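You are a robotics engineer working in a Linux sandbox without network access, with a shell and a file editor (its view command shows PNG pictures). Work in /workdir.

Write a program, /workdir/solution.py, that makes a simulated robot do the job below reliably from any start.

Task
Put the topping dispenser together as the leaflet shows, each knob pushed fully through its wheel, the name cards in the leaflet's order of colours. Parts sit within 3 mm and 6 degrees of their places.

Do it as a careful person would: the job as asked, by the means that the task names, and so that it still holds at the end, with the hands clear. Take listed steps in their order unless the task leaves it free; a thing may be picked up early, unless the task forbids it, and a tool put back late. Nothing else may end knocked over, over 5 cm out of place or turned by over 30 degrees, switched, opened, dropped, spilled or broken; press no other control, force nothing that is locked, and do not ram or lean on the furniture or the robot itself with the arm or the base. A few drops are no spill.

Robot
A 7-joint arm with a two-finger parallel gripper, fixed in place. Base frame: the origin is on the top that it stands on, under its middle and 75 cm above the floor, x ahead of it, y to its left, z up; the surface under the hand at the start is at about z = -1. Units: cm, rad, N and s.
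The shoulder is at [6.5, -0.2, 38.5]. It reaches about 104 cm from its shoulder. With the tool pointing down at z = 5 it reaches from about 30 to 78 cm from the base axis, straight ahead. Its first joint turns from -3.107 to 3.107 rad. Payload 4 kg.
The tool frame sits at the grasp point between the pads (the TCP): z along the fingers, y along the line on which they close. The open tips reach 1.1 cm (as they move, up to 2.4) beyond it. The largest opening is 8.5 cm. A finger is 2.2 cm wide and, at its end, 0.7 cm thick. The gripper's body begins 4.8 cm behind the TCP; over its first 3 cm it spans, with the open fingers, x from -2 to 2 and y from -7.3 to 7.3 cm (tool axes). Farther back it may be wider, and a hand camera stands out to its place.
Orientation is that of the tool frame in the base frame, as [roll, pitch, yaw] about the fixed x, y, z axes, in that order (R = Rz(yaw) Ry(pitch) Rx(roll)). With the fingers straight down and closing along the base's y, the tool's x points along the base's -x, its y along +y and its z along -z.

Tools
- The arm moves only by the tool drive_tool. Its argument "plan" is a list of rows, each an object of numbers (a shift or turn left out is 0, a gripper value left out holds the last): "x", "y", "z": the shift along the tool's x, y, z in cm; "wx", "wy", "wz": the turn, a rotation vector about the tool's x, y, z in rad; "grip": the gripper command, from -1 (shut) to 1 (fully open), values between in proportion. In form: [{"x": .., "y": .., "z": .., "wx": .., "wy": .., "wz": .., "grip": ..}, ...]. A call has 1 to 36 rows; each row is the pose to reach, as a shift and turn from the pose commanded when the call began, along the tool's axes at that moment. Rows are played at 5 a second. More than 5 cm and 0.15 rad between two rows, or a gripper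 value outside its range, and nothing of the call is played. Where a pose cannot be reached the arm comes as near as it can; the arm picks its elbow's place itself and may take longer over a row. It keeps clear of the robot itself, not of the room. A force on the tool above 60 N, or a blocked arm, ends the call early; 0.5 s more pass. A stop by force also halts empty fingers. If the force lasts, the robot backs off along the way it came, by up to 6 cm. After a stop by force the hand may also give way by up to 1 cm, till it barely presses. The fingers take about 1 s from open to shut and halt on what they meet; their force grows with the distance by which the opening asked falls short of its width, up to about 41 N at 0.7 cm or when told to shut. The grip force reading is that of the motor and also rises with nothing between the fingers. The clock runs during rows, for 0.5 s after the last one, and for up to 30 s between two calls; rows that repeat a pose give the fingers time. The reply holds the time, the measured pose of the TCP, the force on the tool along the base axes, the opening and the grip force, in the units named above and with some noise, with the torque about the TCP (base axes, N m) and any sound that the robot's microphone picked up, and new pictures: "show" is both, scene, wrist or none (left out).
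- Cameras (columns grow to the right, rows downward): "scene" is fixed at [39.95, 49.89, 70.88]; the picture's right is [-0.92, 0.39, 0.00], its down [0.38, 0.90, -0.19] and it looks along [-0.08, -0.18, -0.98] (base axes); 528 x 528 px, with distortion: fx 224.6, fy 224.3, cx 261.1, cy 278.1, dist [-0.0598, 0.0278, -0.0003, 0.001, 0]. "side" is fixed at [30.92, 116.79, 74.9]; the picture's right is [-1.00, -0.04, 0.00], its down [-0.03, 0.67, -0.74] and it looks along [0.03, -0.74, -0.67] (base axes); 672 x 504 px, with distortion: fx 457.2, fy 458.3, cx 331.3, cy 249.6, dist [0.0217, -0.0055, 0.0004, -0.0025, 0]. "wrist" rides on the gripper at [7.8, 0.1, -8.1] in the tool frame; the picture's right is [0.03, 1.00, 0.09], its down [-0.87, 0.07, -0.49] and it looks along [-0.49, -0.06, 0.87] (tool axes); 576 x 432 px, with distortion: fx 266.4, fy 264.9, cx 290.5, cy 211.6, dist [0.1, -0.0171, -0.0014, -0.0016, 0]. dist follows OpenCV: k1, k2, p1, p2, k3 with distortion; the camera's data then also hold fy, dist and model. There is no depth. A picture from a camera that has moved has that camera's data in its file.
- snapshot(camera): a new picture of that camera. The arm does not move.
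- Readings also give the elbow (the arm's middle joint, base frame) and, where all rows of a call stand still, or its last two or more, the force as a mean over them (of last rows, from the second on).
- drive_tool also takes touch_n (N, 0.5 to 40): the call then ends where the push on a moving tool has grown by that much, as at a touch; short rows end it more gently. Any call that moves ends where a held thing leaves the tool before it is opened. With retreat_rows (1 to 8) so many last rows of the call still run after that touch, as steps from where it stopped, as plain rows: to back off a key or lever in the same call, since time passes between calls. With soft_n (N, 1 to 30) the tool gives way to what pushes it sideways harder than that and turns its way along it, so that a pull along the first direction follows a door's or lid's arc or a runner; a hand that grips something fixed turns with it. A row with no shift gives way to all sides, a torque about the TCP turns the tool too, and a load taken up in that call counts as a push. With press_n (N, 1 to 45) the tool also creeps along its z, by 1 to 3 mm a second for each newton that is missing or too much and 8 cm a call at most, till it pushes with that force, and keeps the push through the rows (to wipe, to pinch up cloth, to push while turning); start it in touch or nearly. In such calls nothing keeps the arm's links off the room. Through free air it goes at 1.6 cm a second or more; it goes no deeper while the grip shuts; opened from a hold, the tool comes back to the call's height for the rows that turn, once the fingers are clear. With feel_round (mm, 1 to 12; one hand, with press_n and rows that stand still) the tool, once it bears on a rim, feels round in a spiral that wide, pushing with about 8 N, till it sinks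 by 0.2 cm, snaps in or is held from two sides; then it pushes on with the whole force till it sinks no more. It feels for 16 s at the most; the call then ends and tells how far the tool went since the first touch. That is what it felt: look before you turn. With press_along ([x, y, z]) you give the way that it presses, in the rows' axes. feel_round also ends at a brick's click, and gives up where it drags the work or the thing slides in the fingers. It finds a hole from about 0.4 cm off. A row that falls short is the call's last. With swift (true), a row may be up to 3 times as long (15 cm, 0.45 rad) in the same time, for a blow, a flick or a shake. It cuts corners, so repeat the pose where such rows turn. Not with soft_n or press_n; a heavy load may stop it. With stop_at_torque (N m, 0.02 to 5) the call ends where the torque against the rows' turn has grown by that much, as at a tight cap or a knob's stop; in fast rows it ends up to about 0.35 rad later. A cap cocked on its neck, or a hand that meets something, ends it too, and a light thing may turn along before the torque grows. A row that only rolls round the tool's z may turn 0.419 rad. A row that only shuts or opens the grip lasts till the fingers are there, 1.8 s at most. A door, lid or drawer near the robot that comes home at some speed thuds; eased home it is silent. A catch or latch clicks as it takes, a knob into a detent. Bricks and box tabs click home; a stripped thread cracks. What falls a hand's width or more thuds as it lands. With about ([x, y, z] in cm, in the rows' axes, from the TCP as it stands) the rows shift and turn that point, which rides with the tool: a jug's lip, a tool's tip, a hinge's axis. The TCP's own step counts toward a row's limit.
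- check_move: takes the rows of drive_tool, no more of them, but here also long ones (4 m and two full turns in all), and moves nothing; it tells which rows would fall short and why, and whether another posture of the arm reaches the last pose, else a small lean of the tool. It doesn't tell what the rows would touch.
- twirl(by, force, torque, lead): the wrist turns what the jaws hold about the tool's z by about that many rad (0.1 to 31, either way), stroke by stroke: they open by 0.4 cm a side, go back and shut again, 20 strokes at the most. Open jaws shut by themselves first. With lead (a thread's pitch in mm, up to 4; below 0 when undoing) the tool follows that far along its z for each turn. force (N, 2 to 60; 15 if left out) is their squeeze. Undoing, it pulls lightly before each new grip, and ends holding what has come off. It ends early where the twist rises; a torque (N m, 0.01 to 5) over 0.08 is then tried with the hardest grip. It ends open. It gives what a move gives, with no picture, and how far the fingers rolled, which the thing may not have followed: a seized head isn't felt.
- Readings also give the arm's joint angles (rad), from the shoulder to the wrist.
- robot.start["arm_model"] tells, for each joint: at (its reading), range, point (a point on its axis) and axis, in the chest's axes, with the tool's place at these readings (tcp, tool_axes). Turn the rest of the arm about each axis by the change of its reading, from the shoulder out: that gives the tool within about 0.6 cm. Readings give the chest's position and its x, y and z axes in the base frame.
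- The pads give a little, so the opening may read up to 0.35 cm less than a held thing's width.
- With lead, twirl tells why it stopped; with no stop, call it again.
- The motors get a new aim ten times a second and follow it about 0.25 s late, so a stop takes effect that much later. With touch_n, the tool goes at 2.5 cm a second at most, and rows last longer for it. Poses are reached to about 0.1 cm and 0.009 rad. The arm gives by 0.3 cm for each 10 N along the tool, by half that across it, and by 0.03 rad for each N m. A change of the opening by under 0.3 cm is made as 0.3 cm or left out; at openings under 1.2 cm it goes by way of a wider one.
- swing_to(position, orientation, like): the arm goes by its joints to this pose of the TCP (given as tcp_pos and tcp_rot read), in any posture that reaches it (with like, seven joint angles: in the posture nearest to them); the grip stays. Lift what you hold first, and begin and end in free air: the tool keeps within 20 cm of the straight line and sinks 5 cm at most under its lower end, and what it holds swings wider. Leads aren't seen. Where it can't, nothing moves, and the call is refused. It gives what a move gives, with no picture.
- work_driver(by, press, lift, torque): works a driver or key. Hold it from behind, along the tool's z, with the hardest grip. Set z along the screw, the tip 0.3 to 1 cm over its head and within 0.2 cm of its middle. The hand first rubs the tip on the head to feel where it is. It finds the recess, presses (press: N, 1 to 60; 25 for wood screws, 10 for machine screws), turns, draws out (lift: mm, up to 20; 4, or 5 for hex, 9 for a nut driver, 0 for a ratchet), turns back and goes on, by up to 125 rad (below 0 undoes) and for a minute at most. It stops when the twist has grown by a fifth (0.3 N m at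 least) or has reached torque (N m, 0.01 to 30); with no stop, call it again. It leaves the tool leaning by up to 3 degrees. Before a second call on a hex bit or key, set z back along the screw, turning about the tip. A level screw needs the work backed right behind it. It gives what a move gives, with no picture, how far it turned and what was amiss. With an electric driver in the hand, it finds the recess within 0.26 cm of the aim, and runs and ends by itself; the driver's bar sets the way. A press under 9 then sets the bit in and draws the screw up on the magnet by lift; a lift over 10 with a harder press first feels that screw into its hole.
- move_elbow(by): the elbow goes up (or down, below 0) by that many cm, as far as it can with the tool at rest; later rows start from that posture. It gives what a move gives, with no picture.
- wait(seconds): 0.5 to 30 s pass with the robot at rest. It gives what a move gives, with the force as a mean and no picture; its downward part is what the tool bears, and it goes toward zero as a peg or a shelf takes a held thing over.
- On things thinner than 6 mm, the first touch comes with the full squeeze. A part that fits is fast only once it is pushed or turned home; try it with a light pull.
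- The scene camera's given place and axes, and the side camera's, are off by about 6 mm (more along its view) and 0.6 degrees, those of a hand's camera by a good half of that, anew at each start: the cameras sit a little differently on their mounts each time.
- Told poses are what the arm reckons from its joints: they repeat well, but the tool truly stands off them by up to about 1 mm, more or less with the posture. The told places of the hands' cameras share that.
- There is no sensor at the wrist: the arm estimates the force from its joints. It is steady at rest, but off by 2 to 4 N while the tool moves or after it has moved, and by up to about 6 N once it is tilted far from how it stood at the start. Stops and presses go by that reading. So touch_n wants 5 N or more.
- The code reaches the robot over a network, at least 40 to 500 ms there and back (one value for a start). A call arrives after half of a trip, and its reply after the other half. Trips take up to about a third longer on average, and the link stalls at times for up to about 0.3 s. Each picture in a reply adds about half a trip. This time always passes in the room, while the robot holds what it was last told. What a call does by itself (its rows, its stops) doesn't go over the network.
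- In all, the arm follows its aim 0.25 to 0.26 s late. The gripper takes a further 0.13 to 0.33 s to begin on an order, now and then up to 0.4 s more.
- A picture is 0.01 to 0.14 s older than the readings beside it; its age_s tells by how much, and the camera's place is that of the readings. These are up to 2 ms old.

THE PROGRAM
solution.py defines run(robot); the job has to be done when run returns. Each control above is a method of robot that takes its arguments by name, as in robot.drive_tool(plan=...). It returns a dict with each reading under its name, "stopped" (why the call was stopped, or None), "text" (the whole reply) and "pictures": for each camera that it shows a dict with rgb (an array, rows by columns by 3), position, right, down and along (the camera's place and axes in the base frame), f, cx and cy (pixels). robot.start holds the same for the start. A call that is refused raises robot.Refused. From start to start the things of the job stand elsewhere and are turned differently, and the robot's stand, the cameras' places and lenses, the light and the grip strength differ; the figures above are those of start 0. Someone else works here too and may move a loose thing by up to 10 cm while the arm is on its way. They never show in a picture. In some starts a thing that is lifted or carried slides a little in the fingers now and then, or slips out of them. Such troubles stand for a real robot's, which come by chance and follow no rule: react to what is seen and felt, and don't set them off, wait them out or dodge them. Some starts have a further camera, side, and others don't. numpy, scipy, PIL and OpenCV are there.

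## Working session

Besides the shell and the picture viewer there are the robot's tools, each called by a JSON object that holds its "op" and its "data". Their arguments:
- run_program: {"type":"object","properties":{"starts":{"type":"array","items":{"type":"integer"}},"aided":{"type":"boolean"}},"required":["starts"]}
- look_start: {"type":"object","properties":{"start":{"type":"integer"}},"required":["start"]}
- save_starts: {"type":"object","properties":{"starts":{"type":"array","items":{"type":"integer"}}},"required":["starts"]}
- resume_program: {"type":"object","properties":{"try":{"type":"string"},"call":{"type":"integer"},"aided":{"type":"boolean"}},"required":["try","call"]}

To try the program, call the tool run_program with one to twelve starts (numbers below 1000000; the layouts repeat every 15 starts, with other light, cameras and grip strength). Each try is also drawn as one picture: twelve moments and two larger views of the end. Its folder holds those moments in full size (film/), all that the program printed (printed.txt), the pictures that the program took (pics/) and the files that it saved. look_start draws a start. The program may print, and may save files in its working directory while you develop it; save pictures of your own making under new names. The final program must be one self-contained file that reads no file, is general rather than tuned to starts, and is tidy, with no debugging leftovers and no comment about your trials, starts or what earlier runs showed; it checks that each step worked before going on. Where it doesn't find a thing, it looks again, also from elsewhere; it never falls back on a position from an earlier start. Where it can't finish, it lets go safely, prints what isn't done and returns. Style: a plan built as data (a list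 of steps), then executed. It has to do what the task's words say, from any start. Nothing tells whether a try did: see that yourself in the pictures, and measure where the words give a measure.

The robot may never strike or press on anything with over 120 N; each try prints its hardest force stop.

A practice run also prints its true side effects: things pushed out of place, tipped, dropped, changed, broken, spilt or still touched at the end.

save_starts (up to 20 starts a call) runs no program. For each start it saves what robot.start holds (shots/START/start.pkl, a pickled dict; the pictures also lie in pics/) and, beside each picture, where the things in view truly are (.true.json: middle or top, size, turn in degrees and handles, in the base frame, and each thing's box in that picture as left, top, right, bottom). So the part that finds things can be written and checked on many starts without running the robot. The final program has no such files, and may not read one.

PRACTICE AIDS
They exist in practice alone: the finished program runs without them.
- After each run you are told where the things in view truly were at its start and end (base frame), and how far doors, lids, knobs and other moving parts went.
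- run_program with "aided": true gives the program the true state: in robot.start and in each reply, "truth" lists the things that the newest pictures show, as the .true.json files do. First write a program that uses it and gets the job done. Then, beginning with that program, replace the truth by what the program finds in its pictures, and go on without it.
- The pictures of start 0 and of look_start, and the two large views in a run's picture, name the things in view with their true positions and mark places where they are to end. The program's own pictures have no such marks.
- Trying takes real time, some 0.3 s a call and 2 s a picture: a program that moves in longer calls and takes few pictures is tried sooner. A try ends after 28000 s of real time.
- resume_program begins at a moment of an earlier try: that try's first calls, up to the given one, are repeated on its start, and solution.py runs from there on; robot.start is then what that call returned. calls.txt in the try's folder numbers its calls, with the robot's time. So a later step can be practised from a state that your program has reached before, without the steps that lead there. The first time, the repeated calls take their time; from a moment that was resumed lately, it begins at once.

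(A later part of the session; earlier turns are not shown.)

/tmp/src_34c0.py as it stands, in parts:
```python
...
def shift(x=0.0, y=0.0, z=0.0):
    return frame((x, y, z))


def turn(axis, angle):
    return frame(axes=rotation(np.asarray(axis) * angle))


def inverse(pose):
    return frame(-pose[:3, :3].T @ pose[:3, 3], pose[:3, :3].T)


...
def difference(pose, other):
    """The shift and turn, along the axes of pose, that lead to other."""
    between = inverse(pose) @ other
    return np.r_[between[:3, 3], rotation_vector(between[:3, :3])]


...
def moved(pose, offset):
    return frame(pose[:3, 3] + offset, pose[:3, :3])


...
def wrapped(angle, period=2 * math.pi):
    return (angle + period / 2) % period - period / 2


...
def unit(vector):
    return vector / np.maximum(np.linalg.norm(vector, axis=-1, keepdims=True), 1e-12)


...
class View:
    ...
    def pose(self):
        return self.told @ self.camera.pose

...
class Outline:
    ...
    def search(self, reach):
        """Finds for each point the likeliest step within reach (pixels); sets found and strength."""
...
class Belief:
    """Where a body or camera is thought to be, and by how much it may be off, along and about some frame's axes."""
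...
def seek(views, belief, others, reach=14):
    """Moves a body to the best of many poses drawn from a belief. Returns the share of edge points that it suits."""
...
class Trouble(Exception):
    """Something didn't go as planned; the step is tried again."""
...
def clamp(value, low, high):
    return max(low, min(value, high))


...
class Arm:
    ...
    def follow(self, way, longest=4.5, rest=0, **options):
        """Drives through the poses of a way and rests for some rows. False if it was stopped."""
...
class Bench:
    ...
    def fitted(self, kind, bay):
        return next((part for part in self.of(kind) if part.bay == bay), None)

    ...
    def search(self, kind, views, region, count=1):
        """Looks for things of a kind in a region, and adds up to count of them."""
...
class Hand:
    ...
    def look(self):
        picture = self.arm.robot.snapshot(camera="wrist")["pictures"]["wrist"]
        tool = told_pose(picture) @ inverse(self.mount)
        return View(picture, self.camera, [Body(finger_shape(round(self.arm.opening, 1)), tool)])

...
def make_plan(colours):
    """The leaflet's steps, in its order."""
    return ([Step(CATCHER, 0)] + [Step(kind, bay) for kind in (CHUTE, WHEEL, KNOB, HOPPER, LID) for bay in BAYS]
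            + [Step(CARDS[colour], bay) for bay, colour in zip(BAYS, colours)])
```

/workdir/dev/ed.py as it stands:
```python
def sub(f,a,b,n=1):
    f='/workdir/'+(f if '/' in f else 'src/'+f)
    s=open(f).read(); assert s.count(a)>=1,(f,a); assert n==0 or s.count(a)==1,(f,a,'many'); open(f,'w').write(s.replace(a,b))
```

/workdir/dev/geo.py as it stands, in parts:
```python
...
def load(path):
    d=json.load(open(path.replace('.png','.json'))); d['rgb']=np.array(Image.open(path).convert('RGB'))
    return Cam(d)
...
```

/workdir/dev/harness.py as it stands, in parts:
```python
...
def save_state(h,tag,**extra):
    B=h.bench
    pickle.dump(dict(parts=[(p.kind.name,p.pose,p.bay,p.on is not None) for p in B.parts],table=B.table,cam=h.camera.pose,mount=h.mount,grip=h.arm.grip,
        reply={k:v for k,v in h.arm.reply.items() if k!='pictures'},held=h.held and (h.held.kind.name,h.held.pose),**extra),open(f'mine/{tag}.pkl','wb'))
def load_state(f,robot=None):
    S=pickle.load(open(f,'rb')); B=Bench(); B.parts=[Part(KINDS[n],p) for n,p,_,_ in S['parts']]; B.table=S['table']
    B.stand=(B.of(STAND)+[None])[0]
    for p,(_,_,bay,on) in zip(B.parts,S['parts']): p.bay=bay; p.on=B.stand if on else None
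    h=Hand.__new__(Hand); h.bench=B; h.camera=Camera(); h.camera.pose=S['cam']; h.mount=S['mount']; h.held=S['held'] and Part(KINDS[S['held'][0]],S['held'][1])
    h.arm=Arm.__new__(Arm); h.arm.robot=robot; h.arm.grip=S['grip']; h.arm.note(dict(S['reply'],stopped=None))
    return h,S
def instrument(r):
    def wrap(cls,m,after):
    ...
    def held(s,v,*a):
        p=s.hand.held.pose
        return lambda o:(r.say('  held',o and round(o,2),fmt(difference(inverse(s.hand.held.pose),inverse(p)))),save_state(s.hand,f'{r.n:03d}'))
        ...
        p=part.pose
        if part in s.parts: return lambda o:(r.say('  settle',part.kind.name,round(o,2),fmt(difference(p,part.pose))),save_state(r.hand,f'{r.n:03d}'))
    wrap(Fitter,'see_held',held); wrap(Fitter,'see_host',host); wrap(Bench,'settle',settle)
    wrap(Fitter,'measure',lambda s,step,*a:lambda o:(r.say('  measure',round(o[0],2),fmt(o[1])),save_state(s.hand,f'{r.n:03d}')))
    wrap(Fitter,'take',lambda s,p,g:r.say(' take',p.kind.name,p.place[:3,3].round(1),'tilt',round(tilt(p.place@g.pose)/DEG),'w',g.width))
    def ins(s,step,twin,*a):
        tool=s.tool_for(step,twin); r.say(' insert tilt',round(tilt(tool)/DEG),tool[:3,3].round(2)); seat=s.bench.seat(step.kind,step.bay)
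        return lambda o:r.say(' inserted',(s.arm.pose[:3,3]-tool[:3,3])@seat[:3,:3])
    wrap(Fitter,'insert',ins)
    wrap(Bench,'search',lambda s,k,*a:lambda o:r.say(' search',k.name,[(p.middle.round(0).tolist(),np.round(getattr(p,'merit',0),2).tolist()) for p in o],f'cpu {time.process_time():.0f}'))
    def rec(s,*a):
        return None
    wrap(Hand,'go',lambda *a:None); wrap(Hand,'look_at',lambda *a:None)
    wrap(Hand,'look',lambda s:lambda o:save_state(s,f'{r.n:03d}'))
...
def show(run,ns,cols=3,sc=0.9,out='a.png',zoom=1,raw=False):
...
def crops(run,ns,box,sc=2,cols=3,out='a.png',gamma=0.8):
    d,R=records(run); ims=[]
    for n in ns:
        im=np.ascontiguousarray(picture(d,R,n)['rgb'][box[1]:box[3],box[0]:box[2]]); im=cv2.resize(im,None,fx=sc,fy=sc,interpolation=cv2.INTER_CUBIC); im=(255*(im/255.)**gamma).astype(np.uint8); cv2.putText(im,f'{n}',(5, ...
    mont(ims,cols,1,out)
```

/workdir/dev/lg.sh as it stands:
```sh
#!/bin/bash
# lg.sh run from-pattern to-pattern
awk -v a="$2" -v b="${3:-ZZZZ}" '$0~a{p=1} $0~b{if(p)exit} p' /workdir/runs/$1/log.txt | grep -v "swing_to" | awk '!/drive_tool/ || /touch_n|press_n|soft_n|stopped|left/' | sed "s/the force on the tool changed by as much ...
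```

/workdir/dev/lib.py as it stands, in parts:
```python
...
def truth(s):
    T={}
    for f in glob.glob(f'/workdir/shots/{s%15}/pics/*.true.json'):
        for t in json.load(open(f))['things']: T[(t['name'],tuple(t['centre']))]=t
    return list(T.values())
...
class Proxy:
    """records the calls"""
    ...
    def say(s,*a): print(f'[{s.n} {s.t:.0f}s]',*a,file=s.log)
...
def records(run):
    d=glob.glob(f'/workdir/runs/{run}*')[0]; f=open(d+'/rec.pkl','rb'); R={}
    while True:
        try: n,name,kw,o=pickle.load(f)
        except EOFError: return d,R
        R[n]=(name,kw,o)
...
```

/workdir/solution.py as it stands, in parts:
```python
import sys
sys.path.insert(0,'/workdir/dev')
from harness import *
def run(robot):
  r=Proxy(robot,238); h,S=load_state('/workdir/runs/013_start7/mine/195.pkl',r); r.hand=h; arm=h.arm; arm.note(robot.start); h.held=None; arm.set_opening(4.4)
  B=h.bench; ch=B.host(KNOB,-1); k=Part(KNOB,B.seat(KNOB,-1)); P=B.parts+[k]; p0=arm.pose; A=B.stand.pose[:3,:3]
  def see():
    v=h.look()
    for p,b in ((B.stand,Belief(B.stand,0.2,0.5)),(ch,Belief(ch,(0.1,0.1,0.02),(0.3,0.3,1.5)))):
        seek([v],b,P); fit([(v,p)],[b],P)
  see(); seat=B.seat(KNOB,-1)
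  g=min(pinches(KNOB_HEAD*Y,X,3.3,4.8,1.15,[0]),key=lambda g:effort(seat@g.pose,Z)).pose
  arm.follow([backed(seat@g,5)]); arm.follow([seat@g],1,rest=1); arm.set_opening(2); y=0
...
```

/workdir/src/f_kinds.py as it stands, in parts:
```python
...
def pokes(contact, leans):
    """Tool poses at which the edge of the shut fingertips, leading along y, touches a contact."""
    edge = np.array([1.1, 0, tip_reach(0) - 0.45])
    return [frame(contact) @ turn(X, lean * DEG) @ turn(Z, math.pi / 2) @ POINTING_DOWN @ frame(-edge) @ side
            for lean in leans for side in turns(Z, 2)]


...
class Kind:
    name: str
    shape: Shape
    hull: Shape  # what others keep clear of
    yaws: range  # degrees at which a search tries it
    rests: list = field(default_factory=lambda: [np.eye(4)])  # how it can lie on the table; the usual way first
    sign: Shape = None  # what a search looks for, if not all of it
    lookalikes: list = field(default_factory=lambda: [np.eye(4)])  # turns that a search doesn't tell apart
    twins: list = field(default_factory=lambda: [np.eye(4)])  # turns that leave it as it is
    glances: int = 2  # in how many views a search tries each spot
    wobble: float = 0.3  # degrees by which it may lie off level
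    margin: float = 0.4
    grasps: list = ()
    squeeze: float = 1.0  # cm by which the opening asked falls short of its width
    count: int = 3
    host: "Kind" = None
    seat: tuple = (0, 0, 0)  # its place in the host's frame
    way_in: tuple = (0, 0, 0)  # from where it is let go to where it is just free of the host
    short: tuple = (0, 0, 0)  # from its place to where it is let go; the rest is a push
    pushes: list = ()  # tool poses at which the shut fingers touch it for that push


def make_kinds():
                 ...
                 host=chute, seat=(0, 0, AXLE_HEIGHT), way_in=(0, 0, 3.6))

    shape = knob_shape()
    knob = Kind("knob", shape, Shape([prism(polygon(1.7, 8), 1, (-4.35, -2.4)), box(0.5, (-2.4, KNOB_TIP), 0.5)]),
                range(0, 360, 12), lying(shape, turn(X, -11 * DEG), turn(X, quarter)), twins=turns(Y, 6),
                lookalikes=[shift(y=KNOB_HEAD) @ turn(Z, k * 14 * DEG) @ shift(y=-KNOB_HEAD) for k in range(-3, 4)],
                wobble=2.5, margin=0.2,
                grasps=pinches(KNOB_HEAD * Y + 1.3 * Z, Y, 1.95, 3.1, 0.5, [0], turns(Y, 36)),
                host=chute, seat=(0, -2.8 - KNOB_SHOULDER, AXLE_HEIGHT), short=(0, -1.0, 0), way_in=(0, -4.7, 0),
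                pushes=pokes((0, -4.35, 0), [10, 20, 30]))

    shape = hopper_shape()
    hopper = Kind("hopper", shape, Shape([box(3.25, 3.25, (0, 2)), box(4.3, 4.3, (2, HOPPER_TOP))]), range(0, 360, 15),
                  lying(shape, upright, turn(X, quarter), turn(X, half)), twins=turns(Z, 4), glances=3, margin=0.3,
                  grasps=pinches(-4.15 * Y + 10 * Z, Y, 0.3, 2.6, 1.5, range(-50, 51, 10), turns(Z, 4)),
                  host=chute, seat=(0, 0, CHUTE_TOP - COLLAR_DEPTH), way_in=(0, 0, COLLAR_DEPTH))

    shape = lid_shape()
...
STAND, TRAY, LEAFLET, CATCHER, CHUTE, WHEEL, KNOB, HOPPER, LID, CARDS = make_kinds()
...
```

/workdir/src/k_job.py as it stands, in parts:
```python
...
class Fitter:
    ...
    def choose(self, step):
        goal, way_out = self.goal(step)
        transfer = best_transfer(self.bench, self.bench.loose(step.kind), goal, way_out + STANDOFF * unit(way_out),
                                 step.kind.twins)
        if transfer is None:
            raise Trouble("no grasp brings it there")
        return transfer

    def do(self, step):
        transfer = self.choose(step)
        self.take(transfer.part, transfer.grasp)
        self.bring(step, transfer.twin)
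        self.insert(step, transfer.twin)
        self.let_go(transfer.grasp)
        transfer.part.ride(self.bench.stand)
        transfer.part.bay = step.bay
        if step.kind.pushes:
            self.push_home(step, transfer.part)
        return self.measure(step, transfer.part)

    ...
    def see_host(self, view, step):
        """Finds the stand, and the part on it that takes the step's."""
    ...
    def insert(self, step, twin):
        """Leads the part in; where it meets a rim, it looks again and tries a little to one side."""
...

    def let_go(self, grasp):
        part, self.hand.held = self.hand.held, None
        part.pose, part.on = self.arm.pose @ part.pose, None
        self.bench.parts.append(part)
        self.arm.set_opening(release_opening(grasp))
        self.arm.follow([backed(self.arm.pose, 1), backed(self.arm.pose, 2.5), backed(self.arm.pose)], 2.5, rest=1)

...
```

{"op": "resume_program", "data": {"try": "025_start7", "call": 238}}

```text
start 7: the program ran to its end; ended at 618 s after 21 calls; force stops 0; side effects: none; picture: runs/027_start7/film.png
truly, at the start (base frame, cm): topping dispenser stand middle [32.8, 15.6, 3.5], turned 81.0 degrees; crumb catcher middle [49.2, 14.8, 0.0], turned 91.0 degrees; granola name card middle [31.9, 54.5, 1.3], turned -84.0 degrees; wheel chute middle [51.6, 49.6, 2.5], turned 91.0 degrees; portion wheel middle [25.1, 59.7, 1.2], turned 93.0 degrees; dispenser knob middle [39.6, 39.0, 1.4], turned 106.0 degrees; topping hopper middle [48.6, -24.5, 4.9], turned 62.0 degrees; hopper lid middle [48.9, -7.0, 0.8], turned 98.0 degrees; raisins name card middle [33.5, 39.3, 1.3], turned -83.0 degrees; wheel chute middle [25.1, 47.9, 2.5], turned 95.0 degrees; portion wheel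 middle [26.7, 40.4, 1.2], turned 91.0 degrees; dispenser knob middle [39.3, 47.6, 1.4], turned 96.0 degrees; topping hopper middle [35.4, -22.5, 4.9], turned 87.0 degrees; hopper lid middle [36.2, -8.2, 0.8], turned 93.0 degrees; almonds name card middle [32.7, 46.9, 1.3], turned -84.0 degrees; wheel chute middle [51.6, 40.6, 2.5], turned 79.0 degrees
truly, at the end (base frame, cm): topping dispenser stand middle [32.6, 15.6, 3.5], turned 81.0 degrees; crumb catcher middle [33.8, 15.3, 0.6], turned 81.0 degrees; granola name card middle [31.9, 54.5, 1.3], turned -84.0 degrees; wheel chute middle [33.1, 26.1, 9.5], turned 80.0 degrees; portion wheel middle [31.3, 15.9, 11.3], turned 81.0 degrees; dispenser knob middle [30.9, 5.3, 11.3], turned 81.0 degrees; topping hopper middle [48.6, -24.5, 4.9], turned 62.0 degrees; hopper lid middle [48.9, -7.0, 0.8], turned 98.0 degrees; raisins name card middle [33.5, 39.3, 1.3], turned -83.0 degrees; wheel chute middle [29.5, 5.5, 9.5], turned 81.0 degrees; portion wheel middle [29.5, 5.5, 11.4], turned 81.0 degrees; dispenser knob middle [39.3, 47.6, 1.4], turned 96.0 degrees; topping hopper middle [35.4, -22.5, 4.9], turned 87.0 degrees; hopper lid middle [36.2, -8.2, 0.8], turned 93.0 degrees; almonds name card middle [32.7, 46.9, 1.3], turned -84.0 degrees; wheel chute middle [31.3, 15.9, 9.5], turned 81.0 degrees
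[-0.5 -1.8  3. ] [ 0.04  0.04 -0.03]
[ 0.6 -4.4  3.2] [ 0.08  0.09 -0.04]
[ 2.7 -7.4  2.1] [ 0.07  0.14 -0.05]
[ 0.5 -7.5  3.6] [ 0.06  0.13 -0.08]
[ 0.7 -8.9  4.1] [ 0.09  0.17 -0.03]
[  0.2 -12.    6.8] [ 0.08  0.16 -0.07]
[ -2.7 -11.7   8.4] [ 0.11  0.21 -0.08]
[ -1.  -11.9   8.3] [ 0.12  0.29 -0.08]
[  0.4 -13.3   7.8] [ 0.09  0.39 -0.04]
[ -1.7 -14.5  10.2] [ 0.1   0.34 -0.14]
[ -3.4 -12.8  10. ] [ 0.09  0.41 -0.13]
.311]
elbow: [29.8, -4.9, 72.89]
joints allow a turn about the tool's z of: [4.014, -4.887]
chest position: [-0.02, -0.01, 38.49]
chest axes: [[1.0, 0.0, 0.0001], [0.0, 1.0, 0.0], [-0.0001, 0.0, 1.0]]
```

```bash
cd /workdir/dev; python -c "
from harness import *
import re
d,R=records('027'); ns=[n for n in R if R[n][0]=='snapshot']
crops('027',[ns[0],ns[-1]],(260,140,440,270),3.5,2)
for run in ('013_start7','025','027'):
  d,R=records(run)
  for n,(a,b,o) in R.items():
    if re.search('sound|click|thud|hear',o.get('text','')): print(run,n,o['text'][-150:])
"
```

```text
(no output)
```

View /workdir/v/a.png

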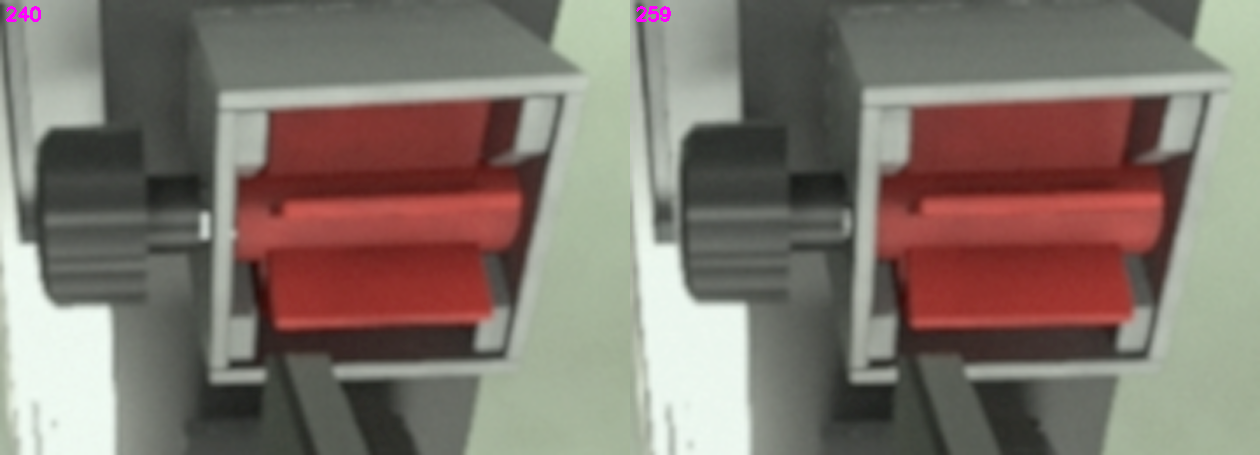

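```bash
cd /workdir && python - <<'E'
import sys; sys.path.insert(0,'dev')
from ed import sub
sub('f_kinds.py',"""short=(0, -1.0, 0), way_in=(0, -4.7, 0),
                pushes=pokes((0, -4.35, 0), [10, 20, 30]))""","""way_in=(0, -5.7, 0), twist=22 * DEG)""")
sub('f_kinds.py',"""    pushes: list = ()  #""","""    twist: float = 0.0  # by how much it is turned to and fro about its y axis as it goes in
    pushes: list = ()  #""")
sub('k_job.py',"""        self.insert(step, transfer.twin)
""","""        if step.kind.twist:
            self.work_in(step, transfer.twin)
        else:
            self.insert(step, transfer.twin)
""")
sub('k_job.py',"""    def let_go(self""",'''    def work_in(self, step, twin):
        """Pushes a knob through its tight holes, turning it to and fro so that a light push is enough.

        The arm's give tells the push. The knob bears down in proportion, or the push would tip the chute.
        """
        def tool(depth, angle, down):
            return seat @ shift(0, depth, -down) @ turn(Y, angle) @ grasp

        arm, seat, grasp = self.arm, self.bench.seat(KNOB, step.bay), twin @ inverse(self.hand.held.pose)
        angles = KNOB.twist * np.tile([1, 2, 3, 2, 1, 0, -1, -2, -3, -2, -1, 0], 2) / 3
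        depth, give, most = KNOB.way_in[1] + 0.3, 0.0, 0.65
        arm.follow([tool(depth, 0, 0)], 0.15)
        while most < 1.1:
            aims = np.linspace(depth + give, min(depth + min(give + 0.4, most), most - 0.05), len(angles))
            arm.follow([tool(aim, angle, 0.04 + 0.45 * give) for aim, angle in zip(aims, angles)])
            before, depth = depth, difference(seat, arm.pose @ inverse(grasp))[1]
            give = aims[-1] - depth
            self.note_push(depth, give)
            if depth - before < 0.05:
                if depth > -0.1:
                    return self.line_up_wheel(step, lambda angle: tool(depth + 0.05, angle, 0))
                most += 0.06
        raise Trouble("it didn't go in")

    def note_push(self, depth, give):
        pass

    def line_up_wheel(self, step, tool):
        """Turns the held knob till two vanes of its wheel stand equally high, as in the leaflet."""
        wheel, angle = self.bench.fitted(WHEEL, step.bay), 0.0
        for _ in range(5):
            self.arm.follow([tool(angle)], 0.2, rest=1)
            view = self.hand.look()
            self.hand.held.on = view.riders[0]
            self.see_host(view, step)
            seat = self.bench.seat(WHEEL, step.bay)
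            wheel.pose = inverse(self.bench.stand.pose) @ seat
            belief = Belief(wheel, (0.02, 0.1, 0.02), (0.5, 10, 0.5))
            seek([view], belief, self.bench.parts, 20)
            agreement = fit([(view, wheel)], [belief], self.bench.parts)
            off = difference(seat, wheel.place)[4]
            self.note_push(agreement, off / DEG)
            if agreement < self.bench.SURE or abs(off) < 2.5 * DEG:
                break
            angle = clamp(angle - off, -KNOB.twist, KNOB.twist)
        self.arm.follow([tool(angle - clamp(angle, -4 * DEG, 4 * DEG))])

    def let_go(self''')
sub('dev/harness.py',"    wrap(Fitter,'insert',ins)","    wrap(Fitter,'insert',ins); wrap(Fitter,'note_push',lambda s,a,b:r.say(f'  push {a:.2f} {b:.2f}',np.round(np.array(s.arm.reply['force'])@s.bench.stand.pose[:3,:3],0)))")
E
cat > dev/res.py <<'E'
import sys
run,k=sys.argv[1],int(sys.argv[2]); end=int(sys.argv[3]) if len(sys.argv)>3 else 99
import pickle
n=pickle.load(open(f'/workdir/runs/{run}/mine/step{k}.pkl','rb'))['n']; print('call',n)
open('/workdir/solution.py','w').write(f'''import sys
sys.path.insert(0,'/workdir/dev')
from harness import *
def run(robot):
  r=Proxy(robot,{n}); h,S=load_state('/workdir/runs/{run}/mine/step{k}.pkl',r); r.hand=h; instrument(r); F=Fitter(h); colours=S['colours']
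  try:
    for k,step in list(enumerate(make_plan(colours)))[{k}:{end}]:
        r.say('STEP',k,step); save_state(h,f'step{{k}}',colours=colours,n=r.n)
        F.do(step)
  except Exception as e:
    r.say(traceback.format_exc()); print(repr(e)); h.look()
''')
E
python dev/res.py 013_start7 7
```

```text
call 183
```

{"op": "resume_program", "data": {"try": "013_start7", "call": 183}}

```text
start 7: the program ran to its end; ended at 411 s after 1 calls; force stops 0; side effects: none; picture: runs/028_start7/film.png
truly, at the start (base frame, cm): topping dispenser stand middle [32.8, 15.6, 3.5], turned 81.0 degrees; crumb catcher middle [49.2, 14.8, 0.0], turned 91.0 degrees; granola name card middle [31.9, 54.5, 1.3], turned -84.0 degrees; wheel chute middle [51.6, 49.6, 2.5], turned 91.0 degrees; portion wheel middle [25.1, 59.7, 1.2], turned 93.0 degrees; dispenser knob middle [39.6, 39.0, 1.4], turned 106.0 degrees; topping hopper middle [48.6, -24.5, 4.9], turned 62.0 degrees; hopper lid middle [48.9, -7.0, 0.8], turned 98.0 degrees; raisins name card middle [33.5, 39.3, 1.3], turned -83.0 degrees; wheel chute middle [25.1, 47.9, 2.5], turned 95.0 degrees; portion wheel middle [26.7, 40.4, 1.2], turned 91.0 degrees; dispenser knob middle [39.3, 47.6, 1.4], turned 96.0 degrees; topping hopper middle [35.4, -22.5, 4.9], turned 87.0 degrees; hopper lid middle [36.2, -8.2, 0.8], turned 93.0 degrees; almonds name card middle [32.7, 46.9, 1.3], turned -84.0 degrees; wheel chute middle [51.6, 40.6, 2.5], turned 79.0 degrees
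truly, at the end (base frame, cm): topping dispenser stand middle [32.8, 15.6, 3.5], turned 81.0 degrees; crumb catcher middle [33.9, 15.3, 0.6], turned 81.0 degrees; granola name card middle [31.9, 54.5, 1.3], turned -84.0 degrees; wheel chute middle [33.1, 26.1, 9.5], turned 81.0 degrees; portion wheel middle [31.5, 15.9, 11.3], turned 81.0 degrees; dispenser knob middle [39.6, 39.0, 1.4], turned 106.0 degrees; topping hopper middle [48.6, -24.5, 4.9], turned 62.0 degrees; hopper lid middle [48.9, -7.0, 0.8], turned 98.0 degrees; raisins name card middle [33.5, 39.3, 1.3], turned -83.0 degrees; wheel chute middle [29.9, 5.5, 9.5], turned 81.0 degrees; portion wheel middle [29.9, 5.5, 11.3], turned 81.0 degrees; dispenser knob middle [39.3, 47.6, 1.4], turned 96.0 degrees; topping hopper middle [35.4, -22.5, 4.9], turned 87.0 degrees; hopper lid middle [36.2, -8.2, 0.8], turned 93.0 degrees; almonds name card middle [32.7, 46.9, 1.3], turned -84.0 degrees; wheel chute middle [31.5, 15.9, 9.5], turned 81.0 degrees
Trouble('no grasp brings it there')
```

```bash
cd /workdir; bash dev/lg.sh 028_start7 "STEP 8" | cut -d']' -f2- | cut -c1-120 | grep -v " t9 " | head -150
```

```text
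(no output)
```

```bash
cd /workdir && python - <<'E'
import sys; sys.path.insert(0,'dev')
from ed import sub
sub('k_job.py',"""        goal, way_out = self.goal(step)
        transfer =""","""        goal, way_out = self.goal(step)
        if step.kind.twist:
            goal = moved(goal, unit(way_out))
        transfer =""")
E
```

```text
(no output)
```

{"op": "resume_program", "data": {"try": "013_start7", "call": 183}}

```text
start 7: the program ran to its end; ended at 1184 s after 326 calls; force stops 0; side effects: none; picture: runs/029_start7/film.png
truly, at the start (base frame, cm): topping dispenser stand middle [32.8, 15.6, 3.5], turned 81.0 degrees; crumb catcher middle [49.2, 14.8, 0.0], turned 91.0 degrees; granola name card middle [31.9, 54.5, 1.3], turned -84.0 degrees; wheel chute middle [51.6, 49.6, 2.5], turned 91.0 degrees; portion wheel middle [25.1, 59.7, 1.2], turned 93.0 degrees; dispenser knob middle [39.6, 39.0, 1.4], turned 106.0 degrees; topping hopper middle [48.6, -24.5, 4.9], turned 62.0 degrees; hopper lid middle [48.9, -7.0, 0.8], turned 98.0 degrees; raisins name card middle [33.5, 39.3, 1.3], turned -83.0 degrees; wheel chute middle [25.1, 47.9, 2.5], turned 95.0 degrees; portion wheel middle [26.7, 40.4, 1.2], turned 91.0 degrees; dispenser knob middle [39.3, 47.6, 1.4], turned 96.0 degrees; topping hopper middle [35.4, -22.5, 4.9], turned 87.0 degrees; hopper lid middle [36.2, -8.2, 0.8], turned 93.0 degrees; almonds name card middle [32.7, 46.9, 1.3], turned -84.0 degrees; wheel chute middle [51.6, 40.6, 2.5], turned 79.0 degrees
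truly, at the end (base frame, cm): topping dispenser stand middle [32.7, 15.6, 3.5], turned 81.0 degrees; crumb catcher middle [33.8, 15.4, 0.6], turned 81.0 degrees; granola name card middle [36.1, 4.5, 7.5], turned -99.0 degrees; wheel chute middle [32.9, 26.3, 9.5], turned 81.0 degrees; portion wheel middle [31.3, 15.8, 11.3], turned 81.0 degrees; dispenser knob middle [31.2, 5.3, 11.2], turned 82.0 degrees; topping hopper middle [29.6, 5.6, 17.9], turned 81.0 degrees; hopper lid middle [29.6, 5.6, 24.5], turned 81.0 degrees; raisins name card middle [37.6, 14.9, 7.5], turned -99.0 degrees; wheel chute middle [29.7, 5.5, 9.5], turned 81.0 degrees; portion wheel middle [29.6, 5.6, 11.3], turned 82.0 degrees; dispenser knob middle [32.8, 15.6, 11.2], turned 81.0 degrees; topping hopper middle [31.2, 15.9, 17.9], turned 81.0 degrees; hopper lid middle [31.2, 15.9, 24.5], turned 171.0 degrees; almonds name card middle [39.3, 25.2, 7.5], turned -99.0 degrees; wheel chute middle [31.3, 15.9, 9.5], turned 81.0 degrees
```

```bash
cd /workdir; bash dev/lg.sh 029_start7 "STEP 9" | cut -d']' -f2- | cut -c1-120 | grep -v " t9 " | head -150
```

```text
 STEP 9 knob (right)
 take knob [39.7 54.5 1.3] tilt 2 w 1.95
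 settle knob 0.86 -0.06 -0.03 -0.03 / 0.6 0.5 -0.7
 held 0.79 0.02 0 -0.04 / -0.2 0 0.7
 held 0.62 0 0 0.01 / 0 -0.3 0.2
 host 0.73 stand 0.01 -0.04 -0.02 / 0 0 0 | -0.02 -0.01 0 / 0 0.0 -0.2
 held 0.65 0 0 0.01 / 0.1 -0.2 0.0
 host 0.8 stand 0.01 0.03 0.01 / 0 0 0 | 0.01 0 0.01 / 0 0.1 0.3
 push -5.09 0.09 [-1. 0. 0.]
 push -4.70 0.10 [-2. -3. 1.]
 push -4.32 0.12 [-2. -1. 3.]
 push -3.97 0.17 [-0. -3. 3.]
 push -3.62 0.22 [-0. -4. 4.]
 push -3.33 0.33 [ 0. -6. 3.]
 push -3.04 0.36 [-2. -5. 3.]
 push -2.78 0.40 [ 1. -8. 5.]
 push -2.49 0.36 [-2. -6. 4.]
 push -2.23 0.39 [-0. -6. 4.]
 push -1.99 0.41 [-1. -6. 1.]
 push -1.71 0.37 [ 1. -5. 4.]
 push -1.46 0.40 [-1. -6. 3.]
 push -1.14 0.33 [-1. -5. 4.]
 push -0.88 0.39 [ 0. -5. 1.]
 push -0.57 0.34 [-2. -7. 2.]
 push -0.29 0.37 [-1. -6. 1.]
 push 0 0.36 [-1. -6. 4.]
 push 0.26 0.34 [-1. -8. 3.]
 push 0.29 0.31 [ 0. -6. 5.]
 host 0.64 stand -0.01 -0.01 0.05 / 0 0 0.1 | 0.09 0.27 0 / -0.3 0.2 0.2
 push 0.62 -5.97 [ 1. -3. 2.]
 host 0.71 stand 0.01 -0.01 -0.02 / 0 0 0.1 | -0.05 0.01 -0.01 / -0.2 0 0.4
 push 0.64 0.16 [-0. -1. 3.]
 host 0.88 stand 0 0.07 -0.02 / 0 0.0 -0.1 | 0.01 -0.22 -0.01 / 0.2 0 -0.5
 measure 0.62 -0.07 -0.16 -0.06 / 1.2 1.9 0.9
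 STEP 10 hopper (left)
 take hopper [ 48.6 -24.5 -1. ] tilt 0 w 0.3
 settle hopper 0.7 -0.05 -0.07 0.08 / -0.3 0.2 0.1
 held 0.71 0.03 0.02 -0.03 / 0.4 0 0.1
 held 0.61 -0.02 0.01 0 / 0.1 -0.3 -0.1
 host 0.75 stand 0 -0.02 0.01 / 0 0 0.1 | 0.03 -0.03 0 / 0 0.0 -0.0
 held 0.66 0.01 0 -0.01 / 0.1 0 0.1
 host 0.43 stand 0.02 -0.02 0 / 0 0 -0.2 | -0.03 0.18 0 / -0.2 0 -0.3
 held 0.68 0 0 0.01 / 0 0 0.0
 host 0.61 stand 0 -0.01 0.01 / 0 0 0 | -0.02 -0.10 0 / 0.1 0 0.2
 insert tilt 0 [33.76 4.87 22.87]
 6 t8 [33.83 4.91 22.98] F [-1.3, 0.2, 1.9] w 0.27 36.8 
 inserted [ 0.055 -0.058 0.114]
 host 0.71 stand -0.03 -0.02 -0.01 / 0 0 0.1 | 0 -0.06 0 / 0.1 0 -0.1
 measure 0.71 0.12 0 0.06 / -0.5 -0.1 0.1
 STEP 11 hopper (middle)
 take hopper [ 35.4 -22.5 -0.9] tilt 0 w 0.3
 settle hopper 0.76 0.09 -0.11 0.07 / -0.5 -0.3 0.0
 held 0.62 0.01 0.02 0.01 / 0.5 -0.2 0.2
 held 0.65 0 0.01 0 / 0 0.0 -0.1
 host 0.79 stand 0.02 0.07 0.01 / 0 0 0.2 | -0.01 0 0 / 0 0 0.2
 held 0.58 0 0 -0.01 / 0.1 0 0.0
 host 0.53 stand 0 -0.03 0 / 0 0.0 -0.1 | -0.02 0.19 0 / -0.2 0 -0.3
 held 0.64 0 0.01 0.01 / 0 0 0.0
 host 0.57 stand 0 -0.02 0.01 / 0 0 -0.1 | 0 0.09 0 / -0.1 0 -0.2
 insert tilt 0 [35.2 15.32 22.93]
 6 t8 [35.28 15.35 23.64] F [0.2, -0.2, 0.4] w 0.27 37.2 stopped in row 5: TOUCH
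 held 0.63 -0.01 0 0.01 / -0.1 0 -0.0
 host 0.6 stand 0.01 -0.02 0.01 / 0 0 0.2 | 0 -0.17 -0.01 / 0.2 0 0.1
 6 t8 [35.47 15.32 23. ] F [-1.3, -1.3, 1.0] w 0.27 36.5 
 inserted [ 0.043 -0.27 0.068]
 host 0.67 stand -0.01 0.02 -0.02 / 0 0 -0.1 | 0.02 -0.07 0 / 0.1 0 0.3
 measure 0.7 0.08 0.01 0.09 / -0.4 -0.4 -0.2
 STEP 12 hopper (right)
 take hopper [ 13.2 -21.8 -0.9] tilt 10 w 0.3
 settle hopper 0.76 -0.11 -0.04 0.01 / -0.4 0.7 0.3
 held 0.66 0.01 0.02 -0.02 / 0.4 0.3 0.3
 held 0.58 0.02 0 -0.06 / 0.1 -0.2 -0.2
 host 0.8 stand -0.01 -0.04 0 / 0 0 0.1 | -0.02 0.06 0 / -0.1 0 0.0
 held 0.57 -0.02 0 0.02 / -0.1 -0.3 0.1
 host 0.32 stand 0 0.08 -0.02 / 0 0 -0.2 | 0.07 0.17 0.01 / -0.2 0.1 0.9
 held 0.58 0 0 0 / 0 0 -0.0
 host 0.38 stand 0.02 0 0 / 0 0.0 -0.1 | 0.10 0.06 0.01 / -0.1 0.1 -0.3
 insert tilt 10 [36.78 25.75 22.9 ]
 6 t8 [36.83 25.73 23.62] F [-1.8, -2.3, 1.8] w 0.27 37.2 stopped in row 5: TOUCH
 held 0.53 -0.01 0 0 / 0 -0.1 -0.1
 host 0.48 stand 0.01 0.03 -0.01 / 0 0.0 0.1 | 0.06 0 0 / 0 0.1 -0.8
 6 t8 [36.8 25.82 23.61] F [-1.7, -0.7, 0.6] w 0.27 37.0 stopped in row 5: TOUCH
 held 0.6 0.01 0 0 / 0 0.1 0.1
 host 0.32 stand 0.01 -0.01 0.01 / 0 0 -0.1 | 0 -0.12 0 / 0.1 0 -0.4
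 6 t8 [36.93 25.79 23.59] F [-0.3, -0.1, -0.4] w 0.27 36.9 stopped in row 6: TOUCH
 held 0.59 0 0 -0.01 / 0 0 0.0
 host 0.45 stand 0.01 0 0 / 0 0 0 | 0.01 -0.09 0 / 0.1 0 -0.0
 6 t8 [37.26 25.76 23.54] F [-1.7, -1.2, -1.3] w 0.27 36.8 stopped in row 6: TOUCH
 held 0.58 -0.01 0 0.01 / -0.1 0 -0.0
 host 0.49 stand -0.02 0.01 -0.01 / 0 0 0.0 | -0.01 0.18 0.01 / -0.2 0 0.3
 6 t8 [36.91 25.86 23.62] F [-1.9, -0.1, 0.0] w 0.27 36.7 stopped in row 6: TOUCH
 held 0.59 0 0 0 / 0 0.0 -0.1
 host 0.39 stand 0 0 -0.01 / 0 0.0 -0.1 | 0 -0.16 0 / 0.1 0 -0.2
 6 t8 [37.08 25.6 22.97] F [-0.1, -1.3, 0.6] w 0.27 37.0 
 inserted [-0.1 -0.317 0.065]
 host 0.54 stand -0.02 -0.08 0.02 / 0 0 0.2 | -0.10 -0.03 -0.01 / 0 -0.1 0.3
 measure 0.65 0.01 0 0.05 / -0.3 -0.2 -0.2
 STEP 13 lid (left)
 take lid [48.9 -7. -1. ] tilt 0 w 2.4
 settle lid 0.68 0.04 -0.04 -0.08 / -0.3 0.2 0.2
 held 0.59 -0.08 0.01 0.02 / 0.4 0.7 0.1
 held 0.5 0.04 0.02 -0.05 / -0.1 0.2 0.4
 host 0.75 stand 0.05 -0.02 -0.01 / 0 0.0 -0.1 | -0.01 0.02 0 / -0.1 -0.1 0.2
 held 0.53 0 0.01 -0.01 / 0.1 0.1 0.1
 host 0.65 stand 0 -0.02 0 / 0 0 -0.1 | -0.04 0 0 / 0.1 0.1 -0.1
 insert tilt 1 [29.6 5.53 26.93]
 6 t8 [29.58 5.55 26.94] F [0.2, 1.0, -1.4] w 2.36 35.1 
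 inserted [0.014 0.022 0.01 ]
 host 0.68 stand -0.02 0 0.02 / 0 0 0.2 | 0.02 0.03 0 / 0 0.1 0.2
 measure 0.62 0 0.01 -0.10 / -0.1 1.1 -0.2
 STEP 14 lid (middle)
 take lid [36.1 -8.2 -0.9] tilt 0 w 2.4
 settle lid 0.69 0.02 -0.13 -0.05 / 0 0.3 -0.1
 held 0.58 -0.14 0.01 0.08 / -0.4 1.2 0.3
 held 0.53 -0.02 0.01 0.02 / 0 -0.2 0.1
 host 0.58 stand 0 0.03 -0.01 / 0 0 0 | 0.02 -0.04 0 / 0.1 0.1 0.2
 held 0.51 0.01 0 0 / 0.1 0.2 -0.2
 host 0.64 stand -0.01 0.05 0 / 0 0 0 | 0.01 -0.02 0 / 0 0.3 1.2
 insert tilt 1 [31.49 15.8 27.09]
 7 t8 [31.5 15.76 27.1 ] F [-2.0, -0.4, 1.6] w 2.36 33.8 
 inserted [ 0.011 -0.036 08]
 host 0.37 stand 0.01 -0.01 -0.01 / 0 0.0 0 | -0.02 -0.01 0 / 0 0 0.3
 measure 0.67 0.04 0 -0.11 / -0.6 -1.2 0.1
 STEP 15 lid (right)
 take lid [ 24.2 -11.7 -1. ] tilt 10 w 2.4
 settle lid 0.63 0.05 -0.07 -0.07 / -0.4 0.1 0.0
 held 0.5 -0.09 0.01 0.03 / -0.5 0.3 0.2
 held 0.48 0.03 0 -0.01 / 0 -0.1 -0.1
 host 0.59 stand -0.01 0.02 0 / 0 0 0 | -0.05 -0.07 -0.01 / 0 0 0.0
 held 0.5 0 -0.01 0.01 / 0 0 -0.0
 host 0.58 stand -0.02 -0.01 -0.01 / 0 0.0 0 | 0 0 0 / 0 0 0.1
 insert tilt 10 [33.15 26.25 26.94]
 7 t8 [33.13 26.29 26.97] F [1.0, -0.4, -2.0] w 2.36 41.6 
 inserted [0.034 0.025 0.028]
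 host 0.44 stand 0.02 0.02 0.01 / 0 0 0 | -0.04 -0.06 0 / 0.2 0 -0.6
 measure 0.55 0.02 0.10 -0.12 / -0.9 -0.2 -0.4
 STEP 16 orange card (left)
 take orange card [31.9 54.5 -0.5] tilt 20 w 5.6
 settle orange card 0.89 -0.06 0.04 -0.04 / 0 0 0.2
 held 0.8 0 0.01 0.05 / 0 -1.5 -0.3
 held 0.77 0 0 -0.01 / 0 0 -0.0
 host 0.8 stand -0.13 0.07 -0.03 / 0 0.0 0.2 
 held 0.65 0.02 0.01 -0.01 / 0 -0.7 -0.1
 host 0.74 stand -0.03 0.11 -0.02 / 0 0 0.3 
 insert tilt 18 [36.4 4.44 9.48]
 9 t8 [36.41 4.44 9.63] F [-1.2, -0.5, 3.6] w 5.59 19.9 
 inserted [ 02 09 0.151]
 host 0.74 stand 0.04 -0.13 0 / 0 0.0 -0.3 
 measure 0.83 0 -0.03 0.15 / 0.1 0.1 0.1
 STEP 17 purple card (middle)
```

View /workdir/runs/029_start7/film.png

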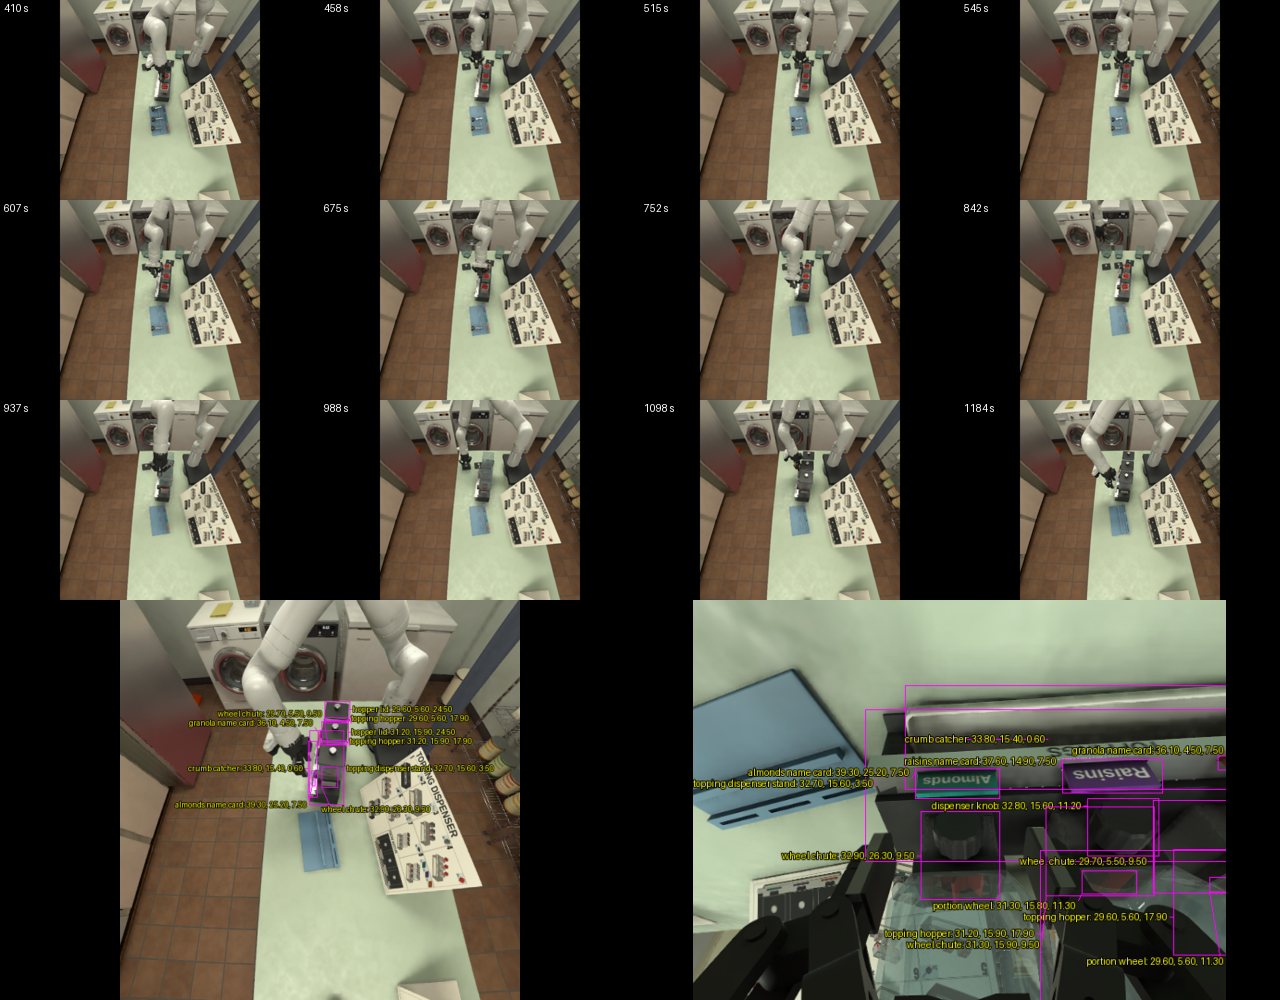

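```bash
cd /workdir; bash dev/lg.sh 029_start7 "STEP 17" | grep -E "insert|measure|t8" | cut -c1-120; grep -E "STEP 1[0-3]|host" runs/029_start7/log.txt | awk '/STEP 10/{p=1} /STEP 13/{p=0} p' | cut -d' ' -f1,3,5,6 | tr '\n' ' '
```

```text
[476 1134s] insert tilt 18 [38.19 14.84 9.63]
[478 1138s] 9 t8 [38.23 14.87 10.86] F [-1.2, 0.5, 1.0] w 5.59 20.0 stopped in row 6: TOUCH
[482 1142s] 9 t8 [38.24 14.85 10.86] F [-2.4, 1.7, 1.5] w 5.59 19.9 stopped in row 5: TOUCH
[486 1148s] 9 t8 [38.06 14.86 9.67] F [-0.7, 0.6, 1.2] w 5.59 19.9 
[486 1148s] inserted [04 0.133 0.043]
[489 1151s] measure 0.86 0.02 0.17 0.12 / -0.6 -0.1 -0.1
[504 1176s] insert tilt 19 [39.65 25.21 9.52]
[506 1180s] 9 t8 [39.63 25.2 9.65] F [-1.4, 0.5, 3.5] w 5.59 19.8 
[506 1180s] inserted [-0.015 0.013 0.13 ]
[509 1183s] measure 0.84 -0.01 -0.02 0.12 / 0.2 0.2 -0.0
[302 STEP hopper (left) [312  host 0.75 [314  host 0.43 [316  host 0.61 [322  host 0.71 [322 STEP hopper (middle) [333  host 0.79 [335  host 0.53 [337  host 0.57 [341  host 0.6 [346  host 0.67 [346 STEP hopper (right) [359  host 0.8 [361  host 0.32 [363  host 0.38 [368  host 0.48 [372  host 0.32 [376  host 0.45 [380  host 0.49 [384  host 0.39 [389  host 0.54 
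```

```bash
cd /workdir/dev; python -c "
from harness import *
show('029',[359,361,473,476],2,1.1,zoom=1)
for s in range(15):
    T=truth(s); y=lambda n:[int(wrapped((t['yaw']-sy)*DEG)/DEG) for t in T if t['name'].endswith(n)]
    sy=[t for t in T if 'stand' in t['name']][0]['yaw']
    print(s,*[(n,y(n)) for n in ('card','knob','chute','wheel','catcher')])
" | tr -d "'(),"
```

```text
Traceback (most recent call last):
  File "<string>", line 3, in <module>
    show('029',[359,361,473,476],2,1.1,zoom=1)
    ~~~~^^^^^^^^^^^^^^^^^^^^^^^^^^^^^^^^^^^^^^
  File "/workdir/dev/harness.py", line 61, in show
    h,v=scene_at(r,n); P=h.bench.parts+[h.held]*bool(h.held)
        ~~~~~~~~^^^^^
  File "/workdir/dev/harness.py", line 52, in scene_at
    d,R=records(run); h,S=load_state(f'{d}/mine/{n:03d}.pkl'); p=picture(d,R,n)
                          ~~~~~~~~~~^^^^^^^^^^^^^^^^^^^^^^^^^
  File "/workdir/dev/harness.py", line 11, in load_state
    S=pickle.load(open(f,'rb')); B=Bench(); B.parts=[Part(KINDS[n],p) for n,p,_,_ in S['parts']]; B.table=S['table']
                  ~~~~^^^^^^^^
FileNotFoundError: [Errno 2] No such file or directory: '/workdir/runs/029_start7/mine/473.pkl'
```

View /workdir/v/a.png

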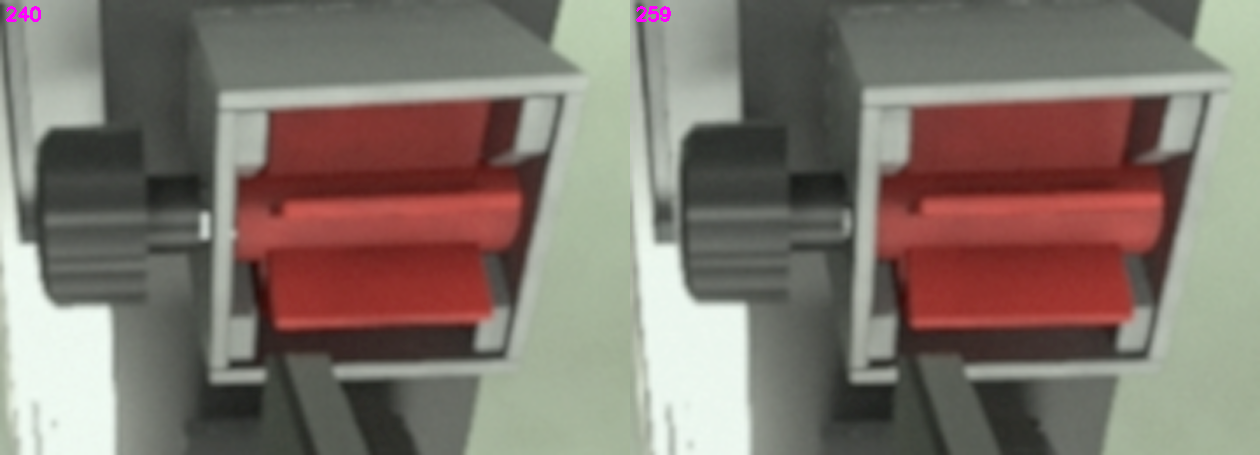

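```bash
cd /workdir/dev; rm ../v/a.png; python -c "
from harness import *
show('029',[359,361,474,476],2,1.1,zoom=1)
for s in range(15):
    T=truth(s); y=lambda n:[int(wrapped((t['yaw']-sy)*DEG)/DEG) for t in T if t['name'].endswith(n)]
    sy=[t for t in T if 'stand' in t['name']][0]['yaw']
    print(s,*[(n,y(n)) for n in ('card','knob','chute','wheel','catcher')])
" | tr -d "'(),"
```

```text
0 card [6 -174 6] knob [-42 -2] chute [-24 -15 29] wheel [-11 13] catcher [2]
1 card [-2 176 -2] knob [18 13] chute [9 -22 -11] wheel [-13 20] catcher [0]
2 card [-173 6 6] knob [11 4] chute [11 -33 42] wheel [-18 11] catcher [9]
3 card [-176 -176 -176] knob [13 0] chute [11 -22 -15] wheel [-6 8] catcher [9]
4 card [0 0 178] knob [-27 -4] chute [-17 -11 -6] wheel [-4 -20] catcher [-6]
5 card [178 178 178] knob [9 -2] chute [11 -36 0] wheel [-9 -26] catcher [-22]
6 card [173 173 173] knob [-31 2] chute [-27 -18 -40] wheel [27 -22] catcher [-18]
7 card [-165 -164 -165] knob [24 15] chute [9 13 -2] wheel [11 9] catcher [9]
8 card [157 157 -22] knob [-22 -45] chute [-6 6 -18] wheel [-36 -22] catcher [-13]
9 card [33 -145 33] knob [0 31] chute [18 40 -11] wheel [27 6] catcher [15]
10 card [153 153 153] knob [-17 -26] chute [-24 -8 -22] wheel [-42 -26] catcher [-17]
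11 card [-170 -170 -170] knob [-38 -58] chute [8 -20 -2] wheel [6 18] catcher [-2]
12 card [-164 15 15] knob [15 -13] chute [29 6 20] wheel [9 -4] catcher [15]
13 card [-11 168 -11] knob [58 -11] chute [-11 -8 0] wheel [-33 -36] catcher [-11]
14 card [173 -9 173] knob [6 -6] chute [2 -59 -13] wheel [-8 -47] catcher [-4]
```

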